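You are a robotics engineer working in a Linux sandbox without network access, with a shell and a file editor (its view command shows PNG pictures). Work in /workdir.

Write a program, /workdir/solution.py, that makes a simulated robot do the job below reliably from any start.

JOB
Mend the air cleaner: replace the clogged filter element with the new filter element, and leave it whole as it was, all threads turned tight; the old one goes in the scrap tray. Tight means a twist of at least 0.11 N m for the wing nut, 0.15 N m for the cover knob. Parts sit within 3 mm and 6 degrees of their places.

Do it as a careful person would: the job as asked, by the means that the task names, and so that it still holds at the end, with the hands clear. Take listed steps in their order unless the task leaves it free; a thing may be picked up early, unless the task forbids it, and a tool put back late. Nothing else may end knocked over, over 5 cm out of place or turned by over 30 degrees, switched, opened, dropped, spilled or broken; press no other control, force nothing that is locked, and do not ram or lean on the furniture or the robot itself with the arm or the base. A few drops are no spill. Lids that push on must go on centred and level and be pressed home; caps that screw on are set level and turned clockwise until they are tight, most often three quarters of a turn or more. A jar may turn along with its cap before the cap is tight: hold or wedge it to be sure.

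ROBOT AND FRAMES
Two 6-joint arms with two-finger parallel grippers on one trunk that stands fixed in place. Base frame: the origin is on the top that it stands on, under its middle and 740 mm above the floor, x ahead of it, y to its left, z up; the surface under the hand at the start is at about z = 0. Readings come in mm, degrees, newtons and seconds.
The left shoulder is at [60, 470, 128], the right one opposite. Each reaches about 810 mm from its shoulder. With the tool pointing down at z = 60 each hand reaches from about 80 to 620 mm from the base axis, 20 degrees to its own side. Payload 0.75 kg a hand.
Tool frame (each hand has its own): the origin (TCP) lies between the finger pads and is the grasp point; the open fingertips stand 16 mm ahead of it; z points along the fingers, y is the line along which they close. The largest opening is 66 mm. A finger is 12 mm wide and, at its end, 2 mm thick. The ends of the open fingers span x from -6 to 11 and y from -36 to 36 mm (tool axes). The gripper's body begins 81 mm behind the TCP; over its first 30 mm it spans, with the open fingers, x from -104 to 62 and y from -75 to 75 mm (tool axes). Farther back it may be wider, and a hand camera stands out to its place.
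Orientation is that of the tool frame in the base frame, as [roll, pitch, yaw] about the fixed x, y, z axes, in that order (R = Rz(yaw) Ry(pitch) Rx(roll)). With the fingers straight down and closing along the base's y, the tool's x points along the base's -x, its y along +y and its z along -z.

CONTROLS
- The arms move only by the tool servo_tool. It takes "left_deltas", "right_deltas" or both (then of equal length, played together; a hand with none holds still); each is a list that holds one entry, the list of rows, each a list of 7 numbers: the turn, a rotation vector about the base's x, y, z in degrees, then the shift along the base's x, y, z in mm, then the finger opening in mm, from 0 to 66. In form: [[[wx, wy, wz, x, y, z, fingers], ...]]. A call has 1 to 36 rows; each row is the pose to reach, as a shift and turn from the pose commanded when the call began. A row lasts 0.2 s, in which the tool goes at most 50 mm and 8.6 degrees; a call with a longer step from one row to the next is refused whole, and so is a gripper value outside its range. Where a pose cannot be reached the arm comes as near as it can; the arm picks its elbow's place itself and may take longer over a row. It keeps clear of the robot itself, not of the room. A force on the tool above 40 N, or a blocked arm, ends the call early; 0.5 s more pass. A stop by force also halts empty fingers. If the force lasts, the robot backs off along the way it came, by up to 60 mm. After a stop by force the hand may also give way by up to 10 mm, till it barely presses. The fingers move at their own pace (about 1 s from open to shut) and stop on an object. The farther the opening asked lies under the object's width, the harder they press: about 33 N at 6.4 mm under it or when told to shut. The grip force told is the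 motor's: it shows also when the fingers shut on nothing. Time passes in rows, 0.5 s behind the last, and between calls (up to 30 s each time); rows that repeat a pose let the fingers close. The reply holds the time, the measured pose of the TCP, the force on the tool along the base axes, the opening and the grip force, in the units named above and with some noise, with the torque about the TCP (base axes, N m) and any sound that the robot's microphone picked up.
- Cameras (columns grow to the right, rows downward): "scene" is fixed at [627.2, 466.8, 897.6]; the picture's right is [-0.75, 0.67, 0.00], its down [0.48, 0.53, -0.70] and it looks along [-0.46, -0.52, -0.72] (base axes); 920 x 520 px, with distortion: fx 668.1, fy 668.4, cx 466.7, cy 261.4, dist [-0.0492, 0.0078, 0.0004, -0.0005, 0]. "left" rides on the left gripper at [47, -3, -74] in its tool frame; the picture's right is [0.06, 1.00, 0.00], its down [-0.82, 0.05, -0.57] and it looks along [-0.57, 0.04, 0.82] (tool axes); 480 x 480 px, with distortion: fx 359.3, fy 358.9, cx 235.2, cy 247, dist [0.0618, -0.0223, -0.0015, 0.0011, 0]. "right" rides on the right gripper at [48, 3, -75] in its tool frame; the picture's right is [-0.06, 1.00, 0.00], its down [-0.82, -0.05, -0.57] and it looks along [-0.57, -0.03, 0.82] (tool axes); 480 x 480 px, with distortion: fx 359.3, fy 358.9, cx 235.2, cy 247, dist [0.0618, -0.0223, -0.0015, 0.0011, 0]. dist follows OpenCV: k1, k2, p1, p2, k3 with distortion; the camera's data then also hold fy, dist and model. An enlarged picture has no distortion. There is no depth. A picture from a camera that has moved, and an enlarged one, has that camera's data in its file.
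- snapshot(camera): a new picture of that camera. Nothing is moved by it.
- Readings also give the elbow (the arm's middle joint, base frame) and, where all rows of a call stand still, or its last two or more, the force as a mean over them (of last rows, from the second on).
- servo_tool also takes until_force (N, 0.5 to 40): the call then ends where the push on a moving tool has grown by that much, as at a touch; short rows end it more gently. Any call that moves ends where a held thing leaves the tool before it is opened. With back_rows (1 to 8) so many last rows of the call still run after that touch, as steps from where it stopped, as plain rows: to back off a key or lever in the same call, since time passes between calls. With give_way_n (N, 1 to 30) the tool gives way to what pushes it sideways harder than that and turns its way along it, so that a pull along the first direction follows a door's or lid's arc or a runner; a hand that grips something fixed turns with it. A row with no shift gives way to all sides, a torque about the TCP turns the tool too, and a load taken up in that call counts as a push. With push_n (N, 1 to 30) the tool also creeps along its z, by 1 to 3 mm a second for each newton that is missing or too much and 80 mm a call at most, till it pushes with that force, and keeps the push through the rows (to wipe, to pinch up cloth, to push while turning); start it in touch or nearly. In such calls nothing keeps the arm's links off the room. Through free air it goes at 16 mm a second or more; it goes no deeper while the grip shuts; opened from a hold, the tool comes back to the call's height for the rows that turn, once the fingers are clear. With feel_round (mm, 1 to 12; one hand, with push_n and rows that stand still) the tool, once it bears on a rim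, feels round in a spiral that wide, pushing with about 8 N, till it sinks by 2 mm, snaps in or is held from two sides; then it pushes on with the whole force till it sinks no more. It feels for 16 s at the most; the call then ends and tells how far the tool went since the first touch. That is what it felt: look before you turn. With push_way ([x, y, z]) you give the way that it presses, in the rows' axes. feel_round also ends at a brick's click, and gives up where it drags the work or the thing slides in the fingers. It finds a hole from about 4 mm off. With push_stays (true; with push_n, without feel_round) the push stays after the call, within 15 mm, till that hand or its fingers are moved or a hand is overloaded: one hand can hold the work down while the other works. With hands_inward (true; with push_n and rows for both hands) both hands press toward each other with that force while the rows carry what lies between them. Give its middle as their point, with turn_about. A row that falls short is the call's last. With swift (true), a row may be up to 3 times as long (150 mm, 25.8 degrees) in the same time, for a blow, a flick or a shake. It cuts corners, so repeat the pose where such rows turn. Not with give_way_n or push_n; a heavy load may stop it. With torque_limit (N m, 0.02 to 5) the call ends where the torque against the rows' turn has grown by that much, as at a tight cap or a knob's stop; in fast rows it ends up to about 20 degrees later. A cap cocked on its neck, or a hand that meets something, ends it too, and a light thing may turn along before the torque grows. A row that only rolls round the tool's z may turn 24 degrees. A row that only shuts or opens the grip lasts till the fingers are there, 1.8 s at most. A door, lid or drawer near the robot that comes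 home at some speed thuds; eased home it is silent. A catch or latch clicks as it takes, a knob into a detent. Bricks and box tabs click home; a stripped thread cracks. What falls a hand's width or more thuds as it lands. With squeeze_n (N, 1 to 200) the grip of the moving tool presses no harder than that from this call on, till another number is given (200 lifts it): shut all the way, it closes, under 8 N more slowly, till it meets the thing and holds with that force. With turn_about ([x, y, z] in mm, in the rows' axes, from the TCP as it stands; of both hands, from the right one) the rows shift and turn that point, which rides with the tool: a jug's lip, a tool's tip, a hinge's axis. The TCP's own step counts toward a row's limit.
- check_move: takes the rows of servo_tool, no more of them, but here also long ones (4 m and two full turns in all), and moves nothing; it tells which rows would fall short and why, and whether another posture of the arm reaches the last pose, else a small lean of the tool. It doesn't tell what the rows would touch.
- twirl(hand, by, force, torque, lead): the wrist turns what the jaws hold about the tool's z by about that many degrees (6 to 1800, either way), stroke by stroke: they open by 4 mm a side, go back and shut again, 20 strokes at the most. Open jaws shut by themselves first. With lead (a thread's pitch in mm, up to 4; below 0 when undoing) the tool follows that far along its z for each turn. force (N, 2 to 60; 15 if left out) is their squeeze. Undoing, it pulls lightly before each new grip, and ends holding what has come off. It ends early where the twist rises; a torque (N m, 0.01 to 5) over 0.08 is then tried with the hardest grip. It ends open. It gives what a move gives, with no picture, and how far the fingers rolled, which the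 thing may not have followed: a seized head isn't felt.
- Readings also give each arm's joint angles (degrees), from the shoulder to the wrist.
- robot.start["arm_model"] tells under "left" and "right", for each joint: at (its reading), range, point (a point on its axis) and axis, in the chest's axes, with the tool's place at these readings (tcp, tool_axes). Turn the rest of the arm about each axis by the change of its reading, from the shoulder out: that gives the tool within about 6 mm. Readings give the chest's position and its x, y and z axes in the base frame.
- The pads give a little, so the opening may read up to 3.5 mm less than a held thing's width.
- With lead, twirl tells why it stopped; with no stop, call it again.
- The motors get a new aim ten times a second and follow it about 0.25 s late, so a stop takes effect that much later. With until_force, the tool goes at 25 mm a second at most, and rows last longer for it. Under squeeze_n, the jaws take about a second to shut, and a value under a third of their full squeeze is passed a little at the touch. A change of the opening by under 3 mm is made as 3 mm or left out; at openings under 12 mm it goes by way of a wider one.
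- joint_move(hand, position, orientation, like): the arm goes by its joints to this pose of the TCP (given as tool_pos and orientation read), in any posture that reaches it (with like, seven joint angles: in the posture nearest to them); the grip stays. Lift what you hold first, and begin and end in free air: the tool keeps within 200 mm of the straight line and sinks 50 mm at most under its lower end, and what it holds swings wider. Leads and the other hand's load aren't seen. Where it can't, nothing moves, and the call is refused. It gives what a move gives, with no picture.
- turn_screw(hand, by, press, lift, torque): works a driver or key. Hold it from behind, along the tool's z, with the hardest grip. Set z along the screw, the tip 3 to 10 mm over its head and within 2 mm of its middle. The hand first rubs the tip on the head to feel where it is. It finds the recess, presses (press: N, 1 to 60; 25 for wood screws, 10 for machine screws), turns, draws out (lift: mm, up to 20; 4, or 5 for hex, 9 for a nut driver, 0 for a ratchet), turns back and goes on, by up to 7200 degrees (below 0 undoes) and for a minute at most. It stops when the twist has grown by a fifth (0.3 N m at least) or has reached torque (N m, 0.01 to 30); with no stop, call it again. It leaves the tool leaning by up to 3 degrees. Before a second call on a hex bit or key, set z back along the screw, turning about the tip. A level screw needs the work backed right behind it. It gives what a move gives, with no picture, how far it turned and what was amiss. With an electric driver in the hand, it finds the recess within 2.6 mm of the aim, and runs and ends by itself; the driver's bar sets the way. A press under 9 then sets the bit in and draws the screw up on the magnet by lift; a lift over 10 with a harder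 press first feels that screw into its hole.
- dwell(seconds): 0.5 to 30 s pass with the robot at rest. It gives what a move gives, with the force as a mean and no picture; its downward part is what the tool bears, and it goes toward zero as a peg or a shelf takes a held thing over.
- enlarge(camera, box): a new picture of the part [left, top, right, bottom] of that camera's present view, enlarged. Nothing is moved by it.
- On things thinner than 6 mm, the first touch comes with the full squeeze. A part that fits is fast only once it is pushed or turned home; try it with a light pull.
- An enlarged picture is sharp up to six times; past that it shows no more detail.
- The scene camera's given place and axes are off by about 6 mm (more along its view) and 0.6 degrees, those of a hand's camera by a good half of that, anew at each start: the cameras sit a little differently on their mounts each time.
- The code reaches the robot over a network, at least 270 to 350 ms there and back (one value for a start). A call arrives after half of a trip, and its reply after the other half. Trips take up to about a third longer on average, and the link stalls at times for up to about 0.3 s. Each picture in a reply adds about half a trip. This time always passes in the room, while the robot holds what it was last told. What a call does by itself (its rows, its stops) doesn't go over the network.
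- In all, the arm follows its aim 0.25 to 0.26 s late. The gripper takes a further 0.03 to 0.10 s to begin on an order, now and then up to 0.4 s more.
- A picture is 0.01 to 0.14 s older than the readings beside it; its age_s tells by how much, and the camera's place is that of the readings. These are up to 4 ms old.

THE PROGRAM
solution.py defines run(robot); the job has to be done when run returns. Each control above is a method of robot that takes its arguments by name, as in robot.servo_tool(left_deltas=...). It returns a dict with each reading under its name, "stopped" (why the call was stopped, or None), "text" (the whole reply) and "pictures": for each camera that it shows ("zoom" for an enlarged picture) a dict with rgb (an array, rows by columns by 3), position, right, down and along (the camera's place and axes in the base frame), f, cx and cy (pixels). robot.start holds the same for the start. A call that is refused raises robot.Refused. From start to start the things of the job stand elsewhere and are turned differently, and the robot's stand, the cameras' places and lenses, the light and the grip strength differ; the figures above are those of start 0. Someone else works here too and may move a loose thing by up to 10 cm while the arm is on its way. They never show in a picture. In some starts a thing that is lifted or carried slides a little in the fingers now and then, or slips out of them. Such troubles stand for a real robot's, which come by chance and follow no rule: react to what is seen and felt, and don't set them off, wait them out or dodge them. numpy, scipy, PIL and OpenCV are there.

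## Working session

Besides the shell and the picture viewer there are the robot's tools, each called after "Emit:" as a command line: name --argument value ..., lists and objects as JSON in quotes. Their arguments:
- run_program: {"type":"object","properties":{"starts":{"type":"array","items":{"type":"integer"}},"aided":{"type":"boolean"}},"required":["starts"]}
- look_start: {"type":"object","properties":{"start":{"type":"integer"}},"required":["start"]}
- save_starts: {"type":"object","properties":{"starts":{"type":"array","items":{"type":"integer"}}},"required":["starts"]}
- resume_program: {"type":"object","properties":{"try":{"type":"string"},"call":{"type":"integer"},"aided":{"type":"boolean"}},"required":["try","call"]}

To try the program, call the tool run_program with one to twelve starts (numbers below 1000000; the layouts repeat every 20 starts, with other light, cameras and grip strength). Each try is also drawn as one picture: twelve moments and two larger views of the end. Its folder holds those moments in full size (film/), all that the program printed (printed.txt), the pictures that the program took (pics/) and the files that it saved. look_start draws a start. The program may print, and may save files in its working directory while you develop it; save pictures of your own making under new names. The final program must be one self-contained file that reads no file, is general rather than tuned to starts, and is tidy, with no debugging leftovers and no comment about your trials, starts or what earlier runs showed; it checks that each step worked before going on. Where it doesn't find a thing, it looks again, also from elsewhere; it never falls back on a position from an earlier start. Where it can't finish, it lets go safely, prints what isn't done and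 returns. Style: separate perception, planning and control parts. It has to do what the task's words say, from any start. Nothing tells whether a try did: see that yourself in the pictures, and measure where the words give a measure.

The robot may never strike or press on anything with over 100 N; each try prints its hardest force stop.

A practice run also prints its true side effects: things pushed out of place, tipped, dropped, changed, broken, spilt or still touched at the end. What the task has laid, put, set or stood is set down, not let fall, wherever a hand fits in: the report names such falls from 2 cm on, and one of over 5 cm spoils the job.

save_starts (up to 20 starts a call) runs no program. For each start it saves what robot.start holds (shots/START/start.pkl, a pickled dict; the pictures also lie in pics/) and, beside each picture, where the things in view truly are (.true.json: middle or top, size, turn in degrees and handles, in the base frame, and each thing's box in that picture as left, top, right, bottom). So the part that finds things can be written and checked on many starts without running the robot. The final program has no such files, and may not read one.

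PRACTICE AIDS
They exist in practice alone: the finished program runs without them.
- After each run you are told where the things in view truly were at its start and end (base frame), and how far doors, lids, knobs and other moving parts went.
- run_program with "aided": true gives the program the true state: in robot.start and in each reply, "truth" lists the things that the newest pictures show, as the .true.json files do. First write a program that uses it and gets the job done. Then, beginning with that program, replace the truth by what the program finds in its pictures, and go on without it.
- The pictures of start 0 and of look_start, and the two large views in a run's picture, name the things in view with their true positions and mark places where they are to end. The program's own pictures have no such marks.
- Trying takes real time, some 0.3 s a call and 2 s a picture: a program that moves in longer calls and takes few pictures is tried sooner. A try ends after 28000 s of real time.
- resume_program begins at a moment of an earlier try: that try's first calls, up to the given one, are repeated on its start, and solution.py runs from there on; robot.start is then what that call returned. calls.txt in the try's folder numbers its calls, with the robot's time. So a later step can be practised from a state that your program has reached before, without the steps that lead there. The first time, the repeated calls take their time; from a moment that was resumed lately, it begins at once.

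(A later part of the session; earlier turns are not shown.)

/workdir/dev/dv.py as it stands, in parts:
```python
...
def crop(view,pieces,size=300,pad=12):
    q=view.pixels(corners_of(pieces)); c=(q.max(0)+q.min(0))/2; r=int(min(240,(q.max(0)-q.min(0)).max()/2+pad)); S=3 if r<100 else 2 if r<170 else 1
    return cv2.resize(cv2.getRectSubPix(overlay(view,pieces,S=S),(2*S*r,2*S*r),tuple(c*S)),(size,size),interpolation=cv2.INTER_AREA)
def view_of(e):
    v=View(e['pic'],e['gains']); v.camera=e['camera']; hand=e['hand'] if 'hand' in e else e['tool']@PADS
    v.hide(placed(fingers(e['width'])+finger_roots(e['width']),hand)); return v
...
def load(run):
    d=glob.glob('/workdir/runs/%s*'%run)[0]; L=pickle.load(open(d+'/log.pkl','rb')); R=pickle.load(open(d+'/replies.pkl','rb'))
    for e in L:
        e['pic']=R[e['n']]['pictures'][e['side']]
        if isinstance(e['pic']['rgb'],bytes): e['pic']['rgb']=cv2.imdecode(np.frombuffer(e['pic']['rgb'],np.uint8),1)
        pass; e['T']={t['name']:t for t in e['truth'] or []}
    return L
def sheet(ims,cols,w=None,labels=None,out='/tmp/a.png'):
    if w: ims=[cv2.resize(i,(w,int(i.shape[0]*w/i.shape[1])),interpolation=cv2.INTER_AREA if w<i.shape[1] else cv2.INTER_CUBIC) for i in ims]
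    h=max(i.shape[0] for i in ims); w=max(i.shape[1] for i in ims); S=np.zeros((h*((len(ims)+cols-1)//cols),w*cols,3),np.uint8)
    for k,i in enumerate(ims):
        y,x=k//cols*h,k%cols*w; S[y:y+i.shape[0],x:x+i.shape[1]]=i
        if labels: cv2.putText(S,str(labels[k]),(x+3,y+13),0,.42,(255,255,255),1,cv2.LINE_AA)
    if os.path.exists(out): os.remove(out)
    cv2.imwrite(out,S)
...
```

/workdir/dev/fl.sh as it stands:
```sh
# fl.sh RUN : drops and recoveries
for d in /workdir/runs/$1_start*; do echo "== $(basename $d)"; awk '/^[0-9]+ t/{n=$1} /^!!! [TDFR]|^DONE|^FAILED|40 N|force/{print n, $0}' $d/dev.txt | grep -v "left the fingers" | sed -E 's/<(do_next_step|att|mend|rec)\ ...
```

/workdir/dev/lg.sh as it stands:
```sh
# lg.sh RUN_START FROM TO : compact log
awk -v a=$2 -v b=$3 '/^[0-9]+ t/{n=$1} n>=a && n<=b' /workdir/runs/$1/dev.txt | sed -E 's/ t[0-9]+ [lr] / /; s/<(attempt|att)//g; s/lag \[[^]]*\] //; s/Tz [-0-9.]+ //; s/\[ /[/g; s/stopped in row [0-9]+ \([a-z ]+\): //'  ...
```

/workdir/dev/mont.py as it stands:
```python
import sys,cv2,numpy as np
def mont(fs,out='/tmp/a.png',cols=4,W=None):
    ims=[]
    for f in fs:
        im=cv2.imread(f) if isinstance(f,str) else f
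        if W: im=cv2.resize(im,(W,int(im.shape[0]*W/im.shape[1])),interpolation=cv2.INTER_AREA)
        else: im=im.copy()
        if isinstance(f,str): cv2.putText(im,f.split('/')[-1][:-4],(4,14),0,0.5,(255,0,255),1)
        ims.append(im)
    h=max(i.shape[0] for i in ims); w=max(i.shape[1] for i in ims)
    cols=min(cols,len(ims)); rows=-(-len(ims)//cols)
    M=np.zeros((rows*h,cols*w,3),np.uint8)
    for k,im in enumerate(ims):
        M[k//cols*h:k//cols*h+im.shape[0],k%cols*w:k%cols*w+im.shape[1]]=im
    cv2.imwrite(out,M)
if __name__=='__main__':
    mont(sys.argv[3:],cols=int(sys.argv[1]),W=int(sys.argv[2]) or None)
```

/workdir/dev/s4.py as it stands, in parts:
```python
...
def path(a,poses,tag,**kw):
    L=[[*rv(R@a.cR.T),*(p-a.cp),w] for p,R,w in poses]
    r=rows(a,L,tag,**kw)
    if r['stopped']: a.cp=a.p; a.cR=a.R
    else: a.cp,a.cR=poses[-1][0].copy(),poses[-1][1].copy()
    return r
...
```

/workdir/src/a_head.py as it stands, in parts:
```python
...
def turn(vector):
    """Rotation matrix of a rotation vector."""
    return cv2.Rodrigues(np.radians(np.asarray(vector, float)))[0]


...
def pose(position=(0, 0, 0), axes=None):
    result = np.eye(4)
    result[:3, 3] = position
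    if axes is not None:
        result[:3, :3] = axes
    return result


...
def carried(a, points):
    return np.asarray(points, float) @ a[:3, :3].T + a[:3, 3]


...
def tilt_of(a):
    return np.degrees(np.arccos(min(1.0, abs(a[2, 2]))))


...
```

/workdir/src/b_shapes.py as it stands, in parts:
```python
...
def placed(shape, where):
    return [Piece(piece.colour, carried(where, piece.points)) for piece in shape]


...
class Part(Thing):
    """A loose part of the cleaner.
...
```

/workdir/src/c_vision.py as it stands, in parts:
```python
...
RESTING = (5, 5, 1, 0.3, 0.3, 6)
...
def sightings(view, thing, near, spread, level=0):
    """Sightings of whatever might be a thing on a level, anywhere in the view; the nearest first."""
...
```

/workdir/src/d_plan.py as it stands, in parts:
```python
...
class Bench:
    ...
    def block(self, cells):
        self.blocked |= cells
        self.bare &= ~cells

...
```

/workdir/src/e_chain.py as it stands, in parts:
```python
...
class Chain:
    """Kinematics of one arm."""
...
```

Emit:
run_program --starts '[0,6,13,18,2,9,15,16]' --aided true

```text
start 0: the program ran to its end; ended at 1415 s after 944 calls; force stops 0; side effects: none; picture: runs/043_start0/film.png
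truly, at the start (base frame, mm): new filter element middle [122.0, -273.0, 23.0], turned 36.0 degrees; air cleaner cover middle [170.0, -70.0, 68.0], turned 90.0 degrees; cover knob middle [170.0, -70.0, 121.0], turned 90.0 degrees; scrap top [50.0, 200.0, 4.0], turned 90.0 degrees
truly, at the end (base frame, mm):

start 6: the program ran to its end; ended at 1397 s after 915 calls; force stops 0; side effects: ac old was dropped, not set down; picture: runs/043_start6/film.png
truly, at the start (base frame, mm): new filter element middle [338.0, 220.0, 23.0], turned 36.0 degrees; air cleaner cover middle [230.0, 70.0, 68.0], turned -90.0 degrees; cover knob middle [230.0, 70.0, 121.0], turned -90.0 degrees; scrap top [350.0, -200.0, 4.0], turned -90.0 degrees; scrap tray middle [350.0, -200.0, 15.0], turned -90.0 degrees; leaflet middle [522.0, 189.0, 133.0], turned -90.0 degrees
truly, at the end (base frame, mm): new filter element middle [338.0, 220.0, 23.0], turned 36.0 degrees; foam sleeve middle [228.0, 68.0, 43.0], turned -91.0 degrees; sealing washer middle [233.0, 311.0, 4.0], turned -44.0 degrees; wide washer middle [201.0, 330.0, 2.0], turned -60.0 degrees; air cleaner cover middle [72.0, 172.0, 42.0], turned -90.0 degrees; wing nut middle [163.0, 268.0, 9.0], turned -90.0 degrees; cover knob middle [232.0, 230.0, 11.0], turned 94.0 degrees; clogged filter element middle [231.0, 65.0, 87.0], turned -83.0 degrees; scrap top [350.0, -200.0, 4.0], turned -90.0 degrees; leaflet middle [522.0, 189.0, 133.0], turned -90.0 degrees; scrap tray middle [350.0, -200.0, 15.0], turned -90.0 degrees

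start 13: the program ran to its end; ended at 714 s after 438 calls; force stops 0; side effects: none; picture: runs/043_start13/film.png
truly, at the start (base frame, mm): new filter element middle [251.0, 271.0, 23.0], turned -35.0 degrees; air cleaner cover middle [130.0, -30.0, 68.0], turned -90.0 degrees; cover knob middle [130.0, -30.0, 121.0], turned -90.0 degrees; scrap top [250.0, -300.0, 4.0], turned -90.0 degrees; leaflet middle [461.0, -89.0, 133.0], turned -79.0 degrees; scrap tray middle [250.0, -300.0, 15.0], turned -90.0 degrees
truly, at the end (base frame, mm): new filter element middle [251.0, 271.0, 23.0], turned -35.0 degrees; foam sleeve middle [128.0, -31.0, 43.0], turned -90.0 degrees; air cleaner cover middle [154.0, -31.0, 92.0], turned -90.0 degrees; cover knob middle [136.0, 129.0, 11.0], turned 112.0 degrees; clogged filter element middle [129.0, -30.0, 49.0], turned -90.0 degrees; scrap top [250.0, -300.0, 4.0], turned -90.0 degrees; scrap tray middle [250.0, -300.0, 15.0], turned -90.0 degrees; leaflet middle [461.0, -89.0, 133.0], turned -79.0 degrees

start 18: the program ran to its end; ended at 1320 s after 861 calls; force stops 0; side effects: none; picture: runs/043_start18/film.png
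truly, at the start (base frame, mm): new filter element middle [328.0, 159.0, 23.0], turned 93.0 degrees; air cleaner cover middle [180.0, 120.0, 68.0], turned -90.0 degrees; cover knob middle [180.0, 120.0, 121.0], turned -90.0 degrees; scrap top [300.0, -150.0, 4.0], turned -90.0 degrees; scrap tray middle [300.0, -150.0, 15.0], turned -90.0 degrees; leaflet middle [551.0, 183.0, 133.0], turned -90.0 degrees
truly, at the end (base frame, mm): new filter element middle [328.0, 159.0, 23.0], turned 93.0 degrees; foam sleeve middle [180.0, 121.0, 43.0], turned -90.0 degrees; sealing washer middle [333.0, 45.0, 4.0], turned -65.0 degrees; air cleaner cover middle [27.0, 170.0, 42.0], turned -93.0 degrees; cover knob middle [178.0, 279.0, 11.0], turned 104.0 degrees; clogged filter element middle [299.0, -152.0, 27.0], turned -90.0 degrees; scrap top [300.0, -150.0, 4.0], turned -90.0 degrees; scrap tray middle [300.0, -150.0, 15.0], turned -90.0 degrees; leaflet middle [551.0, 183.0, 133.0], turned -90.0 degrees

start 2: the program ran to its end; ended at 1232 s after 852 calls; force stops 0; side effects: none; picture: runs/043_start2/film.png
truly, at the start (base frame, mm): new filter element middle [55.0, -270.0, 23.0], turned -132.0 degrees; air cleaner cover middle [120.0, -120.0, 68.0], turned 90.0 degrees; cover knob middle [120.0, -120.0, 121.0], turned 90.0 degrees; scrap top [0.0, 150.0, 4.0], turned 90.0 degrees
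truly, at the end (base frame, mm): new filter element middle [55.0, -270.0, 23.0], turned -132.0 degrees; foam sleeve middle [119.0, -120.0, 43.0], turned 90.0 degrees; sealing washer middle [120.0, -120.0, 76.0], turned 90.0 degrees; wide washer middle [198.0, -366.0, 18.0], turned 67.0 degrees; air cleaner cover middle [279.0, -150.0, 42.0], turned 88.0 degrees; wing nut middle [229.0, -270.0, 9.0], turned -103.0 degrees; cover knob middle [168.0, -282.0, 11.0], turned -113.0 degrees; clogged filter element middle [120.0, -120.0, 49.0], turned 90.0 degrees; scrap top [0.0, 150.0, 4.0], turned 90.0 degrees; scrap tray middle [0.0, 150.0, 15.0], turned 90.0 degrees

start 9: the program ran to its end; ended at 724 s after 457 calls; force stops 0; side effects: none; picture: runs/043_start9/film.png
truly, at the start (base frame, mm): new filter element middle [299.0, 342.0, 23.0], turned -97.0 degrees; air cleaner cover middle [180.0, 20.0, 68.0], turned -90.0 degrees; cover knob middle [180.0, 20.0, 121.0], turned -90.0 degrees; scrap top [300.0, -250.0, 4.0], turned -90.0 degrees; scrap tray middle [300.0, -250.0, 15.0], turned -90.0 degrees; leaflet middle [544.0, -98.0, 133.0], turned -81.0 degrees
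truly, at the end (base frame, mm): new filter element middle [299.0, 342.0, 23.0], turned -97.0 degrees; air cleaner cover middle [147.0, 0.0, 91.0], turned -90.0 degrees; cover knob middle [184.0, 182.0, 11.0], turned 106.0 degrees; scrap top [300.0, -250.0, 4.0], turned -90.0 degrees; scrap tray middle [300.0, -250.0, 15.0], turned -90.0 degrees

start 15: the program ran to its end; ended at 1479 s after 898 calls; force stops 0; side effects: ac old was dropped, not set down; picture: runs/043_start15/film.png
truly, at the start (base frame, mm): new filter element middle [326.0, 200.0, 23.0], turned 11.0 degrees; air cleaner cover middle [230.0, 70.0, 68.0], turned -90.0 degrees; cover knob middle [230.0, 70.0, 121.0], turned -90.0 degrees; scrap top [350.0, -200.0, 4.0], turned -90.0 degrees; scrap tray middle [350.0, -200.0, 15.0], turned -90.0 degrees; leaflet middle [552.0, 152.0, 133.0], turned -88.0 degrees
truly, at the end (base frame, mm): new filter element middle [326.0, 200.0, 23.0], turned 11.0 degrees; foam sleeve middle [227.0, 68.0, 43.0], turned -97.0 degrees; sealing washer middle [176.0, 338.0, 4.0], turned -71.0 degrees; wide washer middle [268.0, 344.0, 2.0], turned -65.0 degrees; air cleaner cover middle [71.0, 180.0, 42.0], turned -91.0 degrees; wing nut middle [349.0, 119.0, 9.0], turned -90.0 degrees; cover knob middle [220.0, 229.0, 11.0], turned 91.0 degrees; clogged filter element middle [232.0, 67.0, 88.0], turned -99.0 degrees; scrap top [350.0, -200.0, 4.0], turned -90.0 degrees; scrap tray middle [350.0, -200.0, 15.0], turned -90.0 degrees

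start 16: the program ran to its end; ended at 782 s after 465 calls; force stops 0; side effects: none; picture: runs/043_start16/film.png
truly, at the start (base frame, mm): new filter element middle [295.0, -177.0, 23.0], turned 80.0 degrees; air cleaner cover middle [220.0, -20.0, 68.0], turned 90.0 degrees; cover knob middle [220.0, -20.0, 121.0], turned 90.0 degrees; scrap tray middle [100.0, 250.0, 15.0], turned 90.0 degrees
truly, at the end (base frame, mm): new filter element middle [295.0, -177.0, 23.0], turned 80.0 degrees; foam sleeve middle [221.0, -19.0, 43.0], turned 89.0 degrees; sealing washer middle [220.0, -20.0, 76.0], turned 90.0 degrees; wide washer middle [220.0, -20.0, 82.0], turned 90.0 degrees; air cleaner cover middle [55.0, -87.0, 38.0], turned 64.0 degrees; wing nut middle [220.0, -20.0, 93.0], turned 90.0 degrees; cover knob middle [205.0, -180.0, 11.0], turned -105.0 degrees; clogged filter element middle [220.0, -20.0, 49.0], turned 90.0 degrees; scrap top [100.0, 250.0, 4.0], turned 90.0 degrees; scrap tray middle [100.0, 250.0, 15.0], turned 90.0 degrees
```

```bash
cd /workdir; sh dev/fl.sh 043 | grep -v RECOVERED
```

```text
== 043_start0
245 DROPPED (8.0, 16.0)
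303 FOUND  [ 1. 2. 77.] 11 true [ 1. 2. 77.] 11
594 DROPPED 2
628 FOUND  [ 52. 196. 2.] 0 true [ 66. 152. 207.] 0
654 DROPPED (12.0, -15.0)
688 FOUND  [ 19. 104. 4.] 0 true [ 21. 104. 4.] 180
725 DROPPED (-12.0, -13.0)
783 FOUND  [ 5. -3. 85.] 47 true [ 5. -3. 86.] 48
802 pick<recover the fingers are not around the clogged filter element
852 FOUND  [ 5. -3. 85.] 47 true [ 5. -3. 86.] 48
871 pick<recover the fingers are not around the clogged filter element
921 FOUND  [ 4. -3. 85.] 47 true [ 5. -3. 86.] 48
940 pick<recover the fingers are not around the clogged filter element
940 FAILED the fingers are not around the clogged filter element
== 043_start13
234 DROPPED (14.0, 7.0)
292 FOUND  [ 1. 24. 93.] 38 true [ 1. 24. 92.] 37
306 pick<recover the fingers ran into something at the cover
354 FOUND  [ 1. 24. 93.] 38 true [ 1. 24. 92.] 37
371 pick<recover the fingers ran into something at the cover
419 FOUND  [ 1. 24. 93.] 38 true [ 1. 24. 92.] 37
436 pick<recover the fingers ran into something at the cover
436 FAILED the fingers ran into something at the cover
== 043_start15
240 DROPPED (-9.0, -3.0)
295 FOUND  [ 1. -2. 77.] 6 true [ 1. -1. 77.] 6
566 DROPPED (8.0, 19.0)
597 FOUND  [-273. 39. 2.] 0 true [-274. 38. 2.] 180
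624 DROPPED (-7.0, 11.0)
655 FOUND  [-268. -55. 4.] 0 true [-268. -54. 4.] 0
697 DROPPED (10.0, -15.0)
764 seek<sf<recover the clogged filter element is nowhere to be seen
829 seek<sf<recover the clogged filter element is nowhere to be seen
894 seek<sf<recover the clogged filter element is nowhere to be seen
894 FAILED the clogged filter element is nowhere to be seen
== 043_start16
243 DROPPED (4.0, -3.0)
298 FOUND  [-4. -0. 77.] 5 true [-4. 0. 77.] 4
396 seek<sf<recover the cover is nowhere to be seen
461 seek<sf<recover the cover is nowhere to be seen
461 FAILED the cover is nowhere to be seen
== 043_start18
257 DROPPED (2.0, -4.0)
312 FOUND  [-0. -3. 76.] 10 true [ 0. -2. 77.] 11
581 DROPPED (5.0, -22.0)
606 FOUND  [-156. 86. 2.] 0 true [-157. 85. 2.] 0
633 DROPPED (1.0, -8.0)
658 FOUND  [ 75. 154. 4.] 0 true [ 75. 153. 4.] 0
722 DROPPED (6.0, 0.0)
780 FOUND  [-0. 1. 97.] 13 true [ 0. 2. 98.] 15
857 DONE 1315.9
== 043_start2
270 DROPPED (-4.0, -2.0)
325 FOUND  [ 1. 2. 77.] 8 true [ 1. 2. 77.] 7
632 DROPPED 2
701 seek<sf<recover the wide washer is nowhere to be seen
766 FOUND  [248. 78. 18.] 89 true [246. 78. 18.] 90
790 pick<recover the fingers ran into something at the wide washer
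848 seek<sf<recover the wide washer is nowhere to be seen
848 FAILED the wide washer is nowhere to be seen
== 043_start6
239 DROPPED (8.0, -1.0)
294 FOUND  [ 1. -3. 72.] 6 true [ 2. -2. 72.] 5
554 DROPPED 2
579 FOUND  [-259. -28. 2.] 0 true [-260. -29. 2.] 0
603 DROPPED (7.0, -25.0)
628 FOUND  [-241. 4. 4.] 0 true [-241. 3. 4.] 0
667 DROPPED (8.0, -5.0)
734 FOUND  [ 3. 2. 85.] 46 true [ 4. 2. 87.] 49
756 pick<recover the fingers are not around the clogged filter element
818 FOUND  [ 3. 1. 88.] 47 true [ 5. 1. 87.] 48
837 pick<recover the fingers are not around the clogged filter element
899 FOUND  [35. 20. 60.] 67 true [ 5. 1. 87.] 48
910 see_on_bench<pick<recover the clogged filter element is not where it was
910 FAILED the clogged filter element is not where it was
== 043_start9
247 DROPPED (-15.0, -8.0)
305 FOUND  [ 20. -34. 90.] 51 true [ 20. -33. 91.] 51
321 pick<recover the fingers ran into something at the cover
370 FOUND  [ 20. -33. 90.] 51 true [ 20. -33. 91.] 51
386 pick<recover the fingers ran into something at the cover
435 FOUND  [ 20. -33. 91.] 51 true [ 20. -33. 91.] 51
453 pick<recover the fingers ran into something at the cover
453 FAILED the fingers ran into something at the cover
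```

```bash
cd /workdir; sh dev/lg.sh 043_start0 786 802 170; echo; sh dev/lg.sh 043_start13 295 306 170; echo; sh dev/lg.sh 043_start16 301 340 170 | head -40
```

```text
786 travel<fly<view_from [161.2 -131.3 219.1] h73 tl0.1 F [3 12 3] w 66.0  
789 travel<fly<approach [127.4 -114.6 155.5] h72 tl46.8 F [0 0 4] w 66.0  
790 hover<approach<pick [127.3 -114.4 147.5] h73 tl47.1 F [-1 0 3] w 66.0  
791 hover<approach<pick [127. -114.1 140.4] h73 tl47.1 F [0 0 4] w 66.0  
792 hover<approach<pick [127. -114.1 134. ] h73 tl47.1 F [-1 0 4] w 66.0  
SEE clogged filter element see_on_bench<pick c0.60 s0.99 v1.00 [180. -69.7 69.8] moved [0.5 -0.9 0.4 0.5 0.3 -0.5] 
795 glide<pick<recover [129.5 -111.7 128.7] h72 tl48.1 F [0 -1 2] w 66.0  
796 glide<pick<recover [131.5 -109.3 124.8] h73 tl48.8 F [0 -2 3] w 66.0  
797 glide<pick<recover [134. -105.7 121.1] h73 tl49.9 F [-1 -1 3] w 66.0  
798 glide<pick<recover [136. -102.9 116.9] h74 tl50.7 F [1 0 3] w 66.0  
799 glide<pick<recover [135.8 -102.5 113.9] h74 tl50.8 F [-1 2 4] w 66.0  
800 glide<pick<recover [135. -102.3 109.7] h74 tl50.5 F [0 0 5] w 66.0  
801 glide<settle<pick [135.4 -102. 107.8] h74 tl50.5 F [0 0 3] w 66.0  
802 glide<settle<pick [135.3 -102.8 106.6] h74 tl50.5 F [0 0 5] w 66.0  
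SEE clogged filter element see_on_bench<pick c0.46 s0.93 v1.00 [179.6 -69.9 69.4] moved [-0.4 -0.2 -0.4 0.3 0.2 -0.3] 
!!! TROUBLE pick<recover<rec<do_next_step the fingers are not around the clogged filter element
!!! RECOVERED? clogged filter element True true [5. -3. 86.] 48

295 travel<fly<view_from [112.6 46.8 220.6] h-82 tl0.2 F [3 -15 5] w 65.8  
298 travel<fly<approach [196.4 -10.7 172.6] h-90 tl37.5 F [-10 17 -4] w 65.8  
299 hover<approach<pick [194.3 -10.9 166.5] h-90 tl38.2 F [13 -22 4] w 65.8  
300 hover<approach<pick [194.5 -10.8 159.5] h-90 tl38.1 F [12 -22 3] w 65.8  
301 hover<approach<pick [196. -11.3 149.8] h-91 tl37.7 F [-3 5 0] w 65.8  
SEE cover see_on_bench<pick c0.96 s0.89 v0.65 [122.6 -16.4 59.7] moved [0.2 0.5 -0.4 0.2 0. 0.3] ERR [0.4 0.4 0.9] yaw 0.9 tilt 37.9/37
304 glide<pick<recover [193.8 -13.1 140.6] h-90 tl38.6 F [3 -5 4] w 65.8  
305 glide<pick<recover [191.3 -13.3 133.9] h-90 tl39.6 F [-2 5 1] w 65.8  
306 glide<pick<recover [189.4 -13.2 128.5] h-90 tl41.2 F [9 -13 10] w 66.0  
!!! TROUBLE pick<recover<rec<do_next_step the fingers ran into something at the cover
!!! RECOVERED? cover True true [1. 24. 92.] 37

301 travel<fly<view_from [193.4 -69.1 219.8] h71 tl0.1 F [4 12 5] w 65.5  
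304 travel<fly<approach [215.9 1.6 172.3] h79 tl4.8 F [-4 -14 -6] w 65.5  
305 hover<approach<pick [216.3 2.6 165.6] h79 tl4.6 F [7 20 3] w 65.5  
306 hover<approach<pick [215.5 3.3 163. ] h80 tl4.2 F [6 15 4] w 65.5  
307 hover<approach<pick [215.4 1.1 150. ] h79 tl4.9 F [2 4 4] w 65.5  
SEE cover see_on_bench<pick c0.97 s0.94 v0.74 [214.7 -7.7 35.8] moved [0.3 -0.3 0.5 0. -0.1 -0.7] ERR [0.1 -0.8 0.7] yaw -0.8 tilt 4.6/4
310 glide<pick<recover [215.1 -0.8 141.1] h79 tl5.5 F [1 4 2] w 65.5  
311 glide<pick<recover [215.2 -1.3 134.1] h79 tl5.6 F [1 4 5] w 65.5  
312 glide<pick<recover [216.3 -1.2 128.1] h78 tl5.3 F [0 2 5] w 65.5  
313 glide<pick<recover [216.7 -0.4 120.3] h78 tl5.2 F [1 2 4] w 65.5  
314 glide<pick<recover [214.3 -1.7 117.5] h79 tl5.5 F [0 1 2] w 65.5  
315 glide<settle<pick [215.6 -0.9 115. ] h78 tl5.5 F [1 3 5] w 65.5  
316 glide<settle<pick [216.2 -1.1 113. ] h79 tl5.7 F [1 2 4] w 65.5  
SEE cover see_on_bench<pick c0.98 s0.73 v0.65 [214.3 -7.4 35.1] moved [-0.4 0.3 -0.7 0. 0.1 1.4] ERR [-0.3 -0.5 0. ] yaw 0.6 tilt 4.6/4
319 grip<grasp<pick [216.3 -1.4 112.2] h79 tl5.7 F [-1 0 5] w 51.1  
320 rise<pick<recover [216.3 -1.4 151.3] h78 tl5.8 F [1 2 -6] w 51.1  
321 glide<lift_off<free_hand [216.4 -1.6 157.6] h78 tl5.8 F [1 2 -6] w 51.1  
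322 glide<lift_off<free_hand [216.2 -1.8 165.2] h78 tl5.7 F [1 2 -7] w 51.1  
323 glide<lift_off<free_hand [216.2 -1.5 174.2] h78 tl5.5 F [1 0 -6] w 51.1  
324 glide<lift_off<free_hand [216.2 -1.4 179.1] h79 tl5.3 F [0 2 -7] w 51.1  
325 glide<lift_off<free_hand [216.1 -2. 186. ] h79 tl5.3 F [1 2 -7] w 51.1  
326 glide<lift_off<free_hand [215.8 -2.7 191.5] h79 tl5.3 F [1 3 -5] w 51.1  
327 glide<lift_off<free_hand [216.2 -2.2 198.1] h78 tl4.8 F [1 2 -6] w 51.1  
328 glide<lift_off<free_hand [215.6 -1.8 202. ] h78 tl4.3 F [2 8 -1] w 51.1  
329 glide<lift_off<free_hand [215.8 -1.5 203.4] h78 tl4.1 F [1 2 -6] w 51.1  
!!! TROUBLE play<play<travel<fly the cover left the fingers
!!! RECOVERED? cover False true [-4. 0. 77.] 4
331 relax<release<free_hand [117.5 -94.3 216.7] h86 tl1.7 F [0 -2 -4] w 0.0  
332 grip<release<free_hand [117.6 -94.1 217.2] h86 tl1.6 F [1 6 -2] w 15.9  
333 travel<fly<view_from [215.7 -5.1 156.5] h90 tl0.6 F [0 2 4] w 65.9  
334 ANCHOR moved [-0.3 -2. -6.9 -0.4 -0.1 -0.1] adrift False lag [0.1 -0.37 -0.25 -0.13 0.19 0.1 ]
SEE cover sight_on_stud<seek_on_stud c0.00 s0.00 v0.00 [215. -7.5 38. ] moved [0. 0. 0. 0. 0. 0.] 
SEE cover sight_on_stud<seek_on_stud c0.00 s0.00 v0.00 [215. -7.5 26. ] moved [0. 0. 0. 0. 0. 0.] 
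SEE cover sight_on_stud<seek_on_stud c0.00 s0.00 v0.00 [215. -7.5 32. ] moved [0. 0. 0. 0. 0. 0.] 
SEE cover sight_on_stud<seek_on_stud c0.00 s0.00 v0.00 [215. -7.5 38. ] moved [0. 0. 0. 0. 0. 0.] 
337 travel<fly<view_from [214.2 -8.8 149.2] h50 tl0.2 F [1 3 3] w 65.9  
SEE cover sight_on_stud<seek_on_stud c0.00 s0.00 v0.00 [215. -7.5 38. ] moved [0. 0. 0. 0. 0. 0.] 
SEE cover sight_on_stud<seek_on_stud c0.00 s0.00 v0.00 [215. -7.5 26. ] moved [0. 0. 0. 0. 0. 0.] 
SEE cover sight_on_stud<seek_on_stud c0.00 s0.00 v0.00 [215. -7.5 32. ] moved [0. 0. 0. 0. 0. 0.] 
SEE cover sight_on_stud<seek_on_stud c0.00 s0.00 v0.00 [215. -7.5 38. ] moved [0. 0. 0. 0. 0. 0.] 
```

```bash
cd /workdir; cat > /tmp/t.py <<'E'
import sys; sys.path.insert(0,'/workdir/dev')
from dv import *
st=pickle.load(open('/workdir/shots/0/start.pkl','rb')); print(st['arm_model']['left']['range']); c=Chain(st,'left'); print(c.span,c.hand_length,c.points)
def mk(p): return placed([block("red", 118.2, 76, p[0], p[1],p[2]), block("red", 67.6, 52.6, 45, 84, 3.3)],pose([0,24.5,38],turn([90,0,0])))
TC=Part('c',mk([0,49,0]),360,26,0,80,49,66)
ims=[];lab=[]; items=[]
for run,lo,hi in (('040_start6',243,255),('040_start7',240,252),('043_start16',338,396)):
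    for e in load(run):
        t=e['T'].get('air cleaner cover')
        if lo<e['n']<=hi and t:
            v=view_of(e); S=[s for s in sightings(v,TC,None,RESTING) if s.contrast>.5]
            for s in S[:1]:
                print(run,e['n'],np.round(s[1:],2),np.round(carried(s.pose,[0,-17.5,38])-carried(e['frame'],t['centre']),1),round(tilt_of(s.pose),1),t.get('tilt'),t['size'])
                if s.share>.75 and len(ims)<10:
                    ims.append(crop(v,placed(TC.shape,s.pose),260,15)); lab.append('%s %d'%(run[4:],e['n']))
sheet(ims,5,None,lab)
E
python /tmp/t.py
```

```text
[[-175.0, 175.0], [-104.0, 70.0], [0.0, 0.0], [2.0, 178.0], [-175.0, 175.0], [-105.0, 126.0], [-175.0, 175.0]]
605.8149931563487 199.74575044893788 [[ 59.91 469.82  79.8 ]
 [ 59.91 469.82 127.8 ]
 [103.11 469.94 430.6 ]
 [300.71 470.42 461.3 ]
 [399.51 470.66 476.6 ]
 [397.91 470.66 371.9 ]]
040_start6 248 [0.71 0.18 0.23] [  8.5 -26.6   0.2] 0.0 90 [118.0, 76.0, 84.0]
040_start6 251 [0.96 0.91 1.  ] [-0.5  1.7  0.2] 0.1 90 [118.0, 76.0, 84.0]
040_start6 254 [0.92 0.94 1.  ] [-0.2  0.5  0.8] 0.1 90 [118.0, 76.0, 84.0]
040_start7 248 [0.97 0.95 1.  ] [1.6 0.1 0.3] 0.1 90 [118.0, 76.0, 84.0]
040_start7 251 [0.94 0.97 1.  ] [0.8 0.1 0.4] 0.1 90 [118.0, 76.0, 84.0]
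043_start16 342 [0.76 0.24 0.88] [ 16.2 -17.1   0. ] 0.0 110 [118.0, 76.0, 84.0]
043_start16 345 [0.85 0.41 1.  ] [ 3.1  0.2 -0.7] 0.0 110 [118.0, 76.0, 84.0]
043_start16 348 [0.86 0.42 0.79] [-5.1  1.8 -0.9] 0.1 110 [118.0, 76.0, 84.0]
043_start16 351 [0.84 0.52 1.  ] [ 9.8 -8.4 -0. ] 0.0 110 [118.0, 76.0, 84.0]
043_start16 354 [0.85 0.41 0.58] [15.8 13.5 -0. ] 0.0 110 [118.0, 76.0, 84.0]
043_start16 360 [0.93 0.76 0.3 ] [1.5 0.5 0. ] 0.0 110 [118.0, 76.0, 84.0]
043_start16 363 [0.81 0.45 0.84] [ 5.9 -1.1  0.1] 0.0 110 [118.0, 76.0, 84.0]
043_start16 367 [0.73 0.26 1.  ] [-10.7 -23.2   0.1] 0.0 110 [118.0, 76.0, 84.0]
043_start16 370 [0.73 0.37 1.  ] [ -9.7 -21.3   0.2] 0.0 110 [118.0, 76.0, 84.0]
043_start16 373 [0.85 0.66 0.58] [-14.4 -16.    0.1] 0.0 110 [118.0, 76.0, 84.0]
043_start16 379 [0.8  0.41 1.  ] [-7.1 -3.6 -0. ] 0.0 110 [118.0, 76.0, 84.0]
043_start16 383 [0.94 0.63 0.27] [ 3.8  7.4 -0. ] 0.0 110 [118.0, 76.0, 84.0]
043_start16 392 [0.76 0.25 0.87] [ 16.4 -16.6   0. ] 0.0 110 [118.0, 76.0, 84.0]
043_start16 395 [0.84 0.41 1.  ] [ 3.3  0.1 -0.7] 0.0 110 [118.0, 76.0, 84.0]
```

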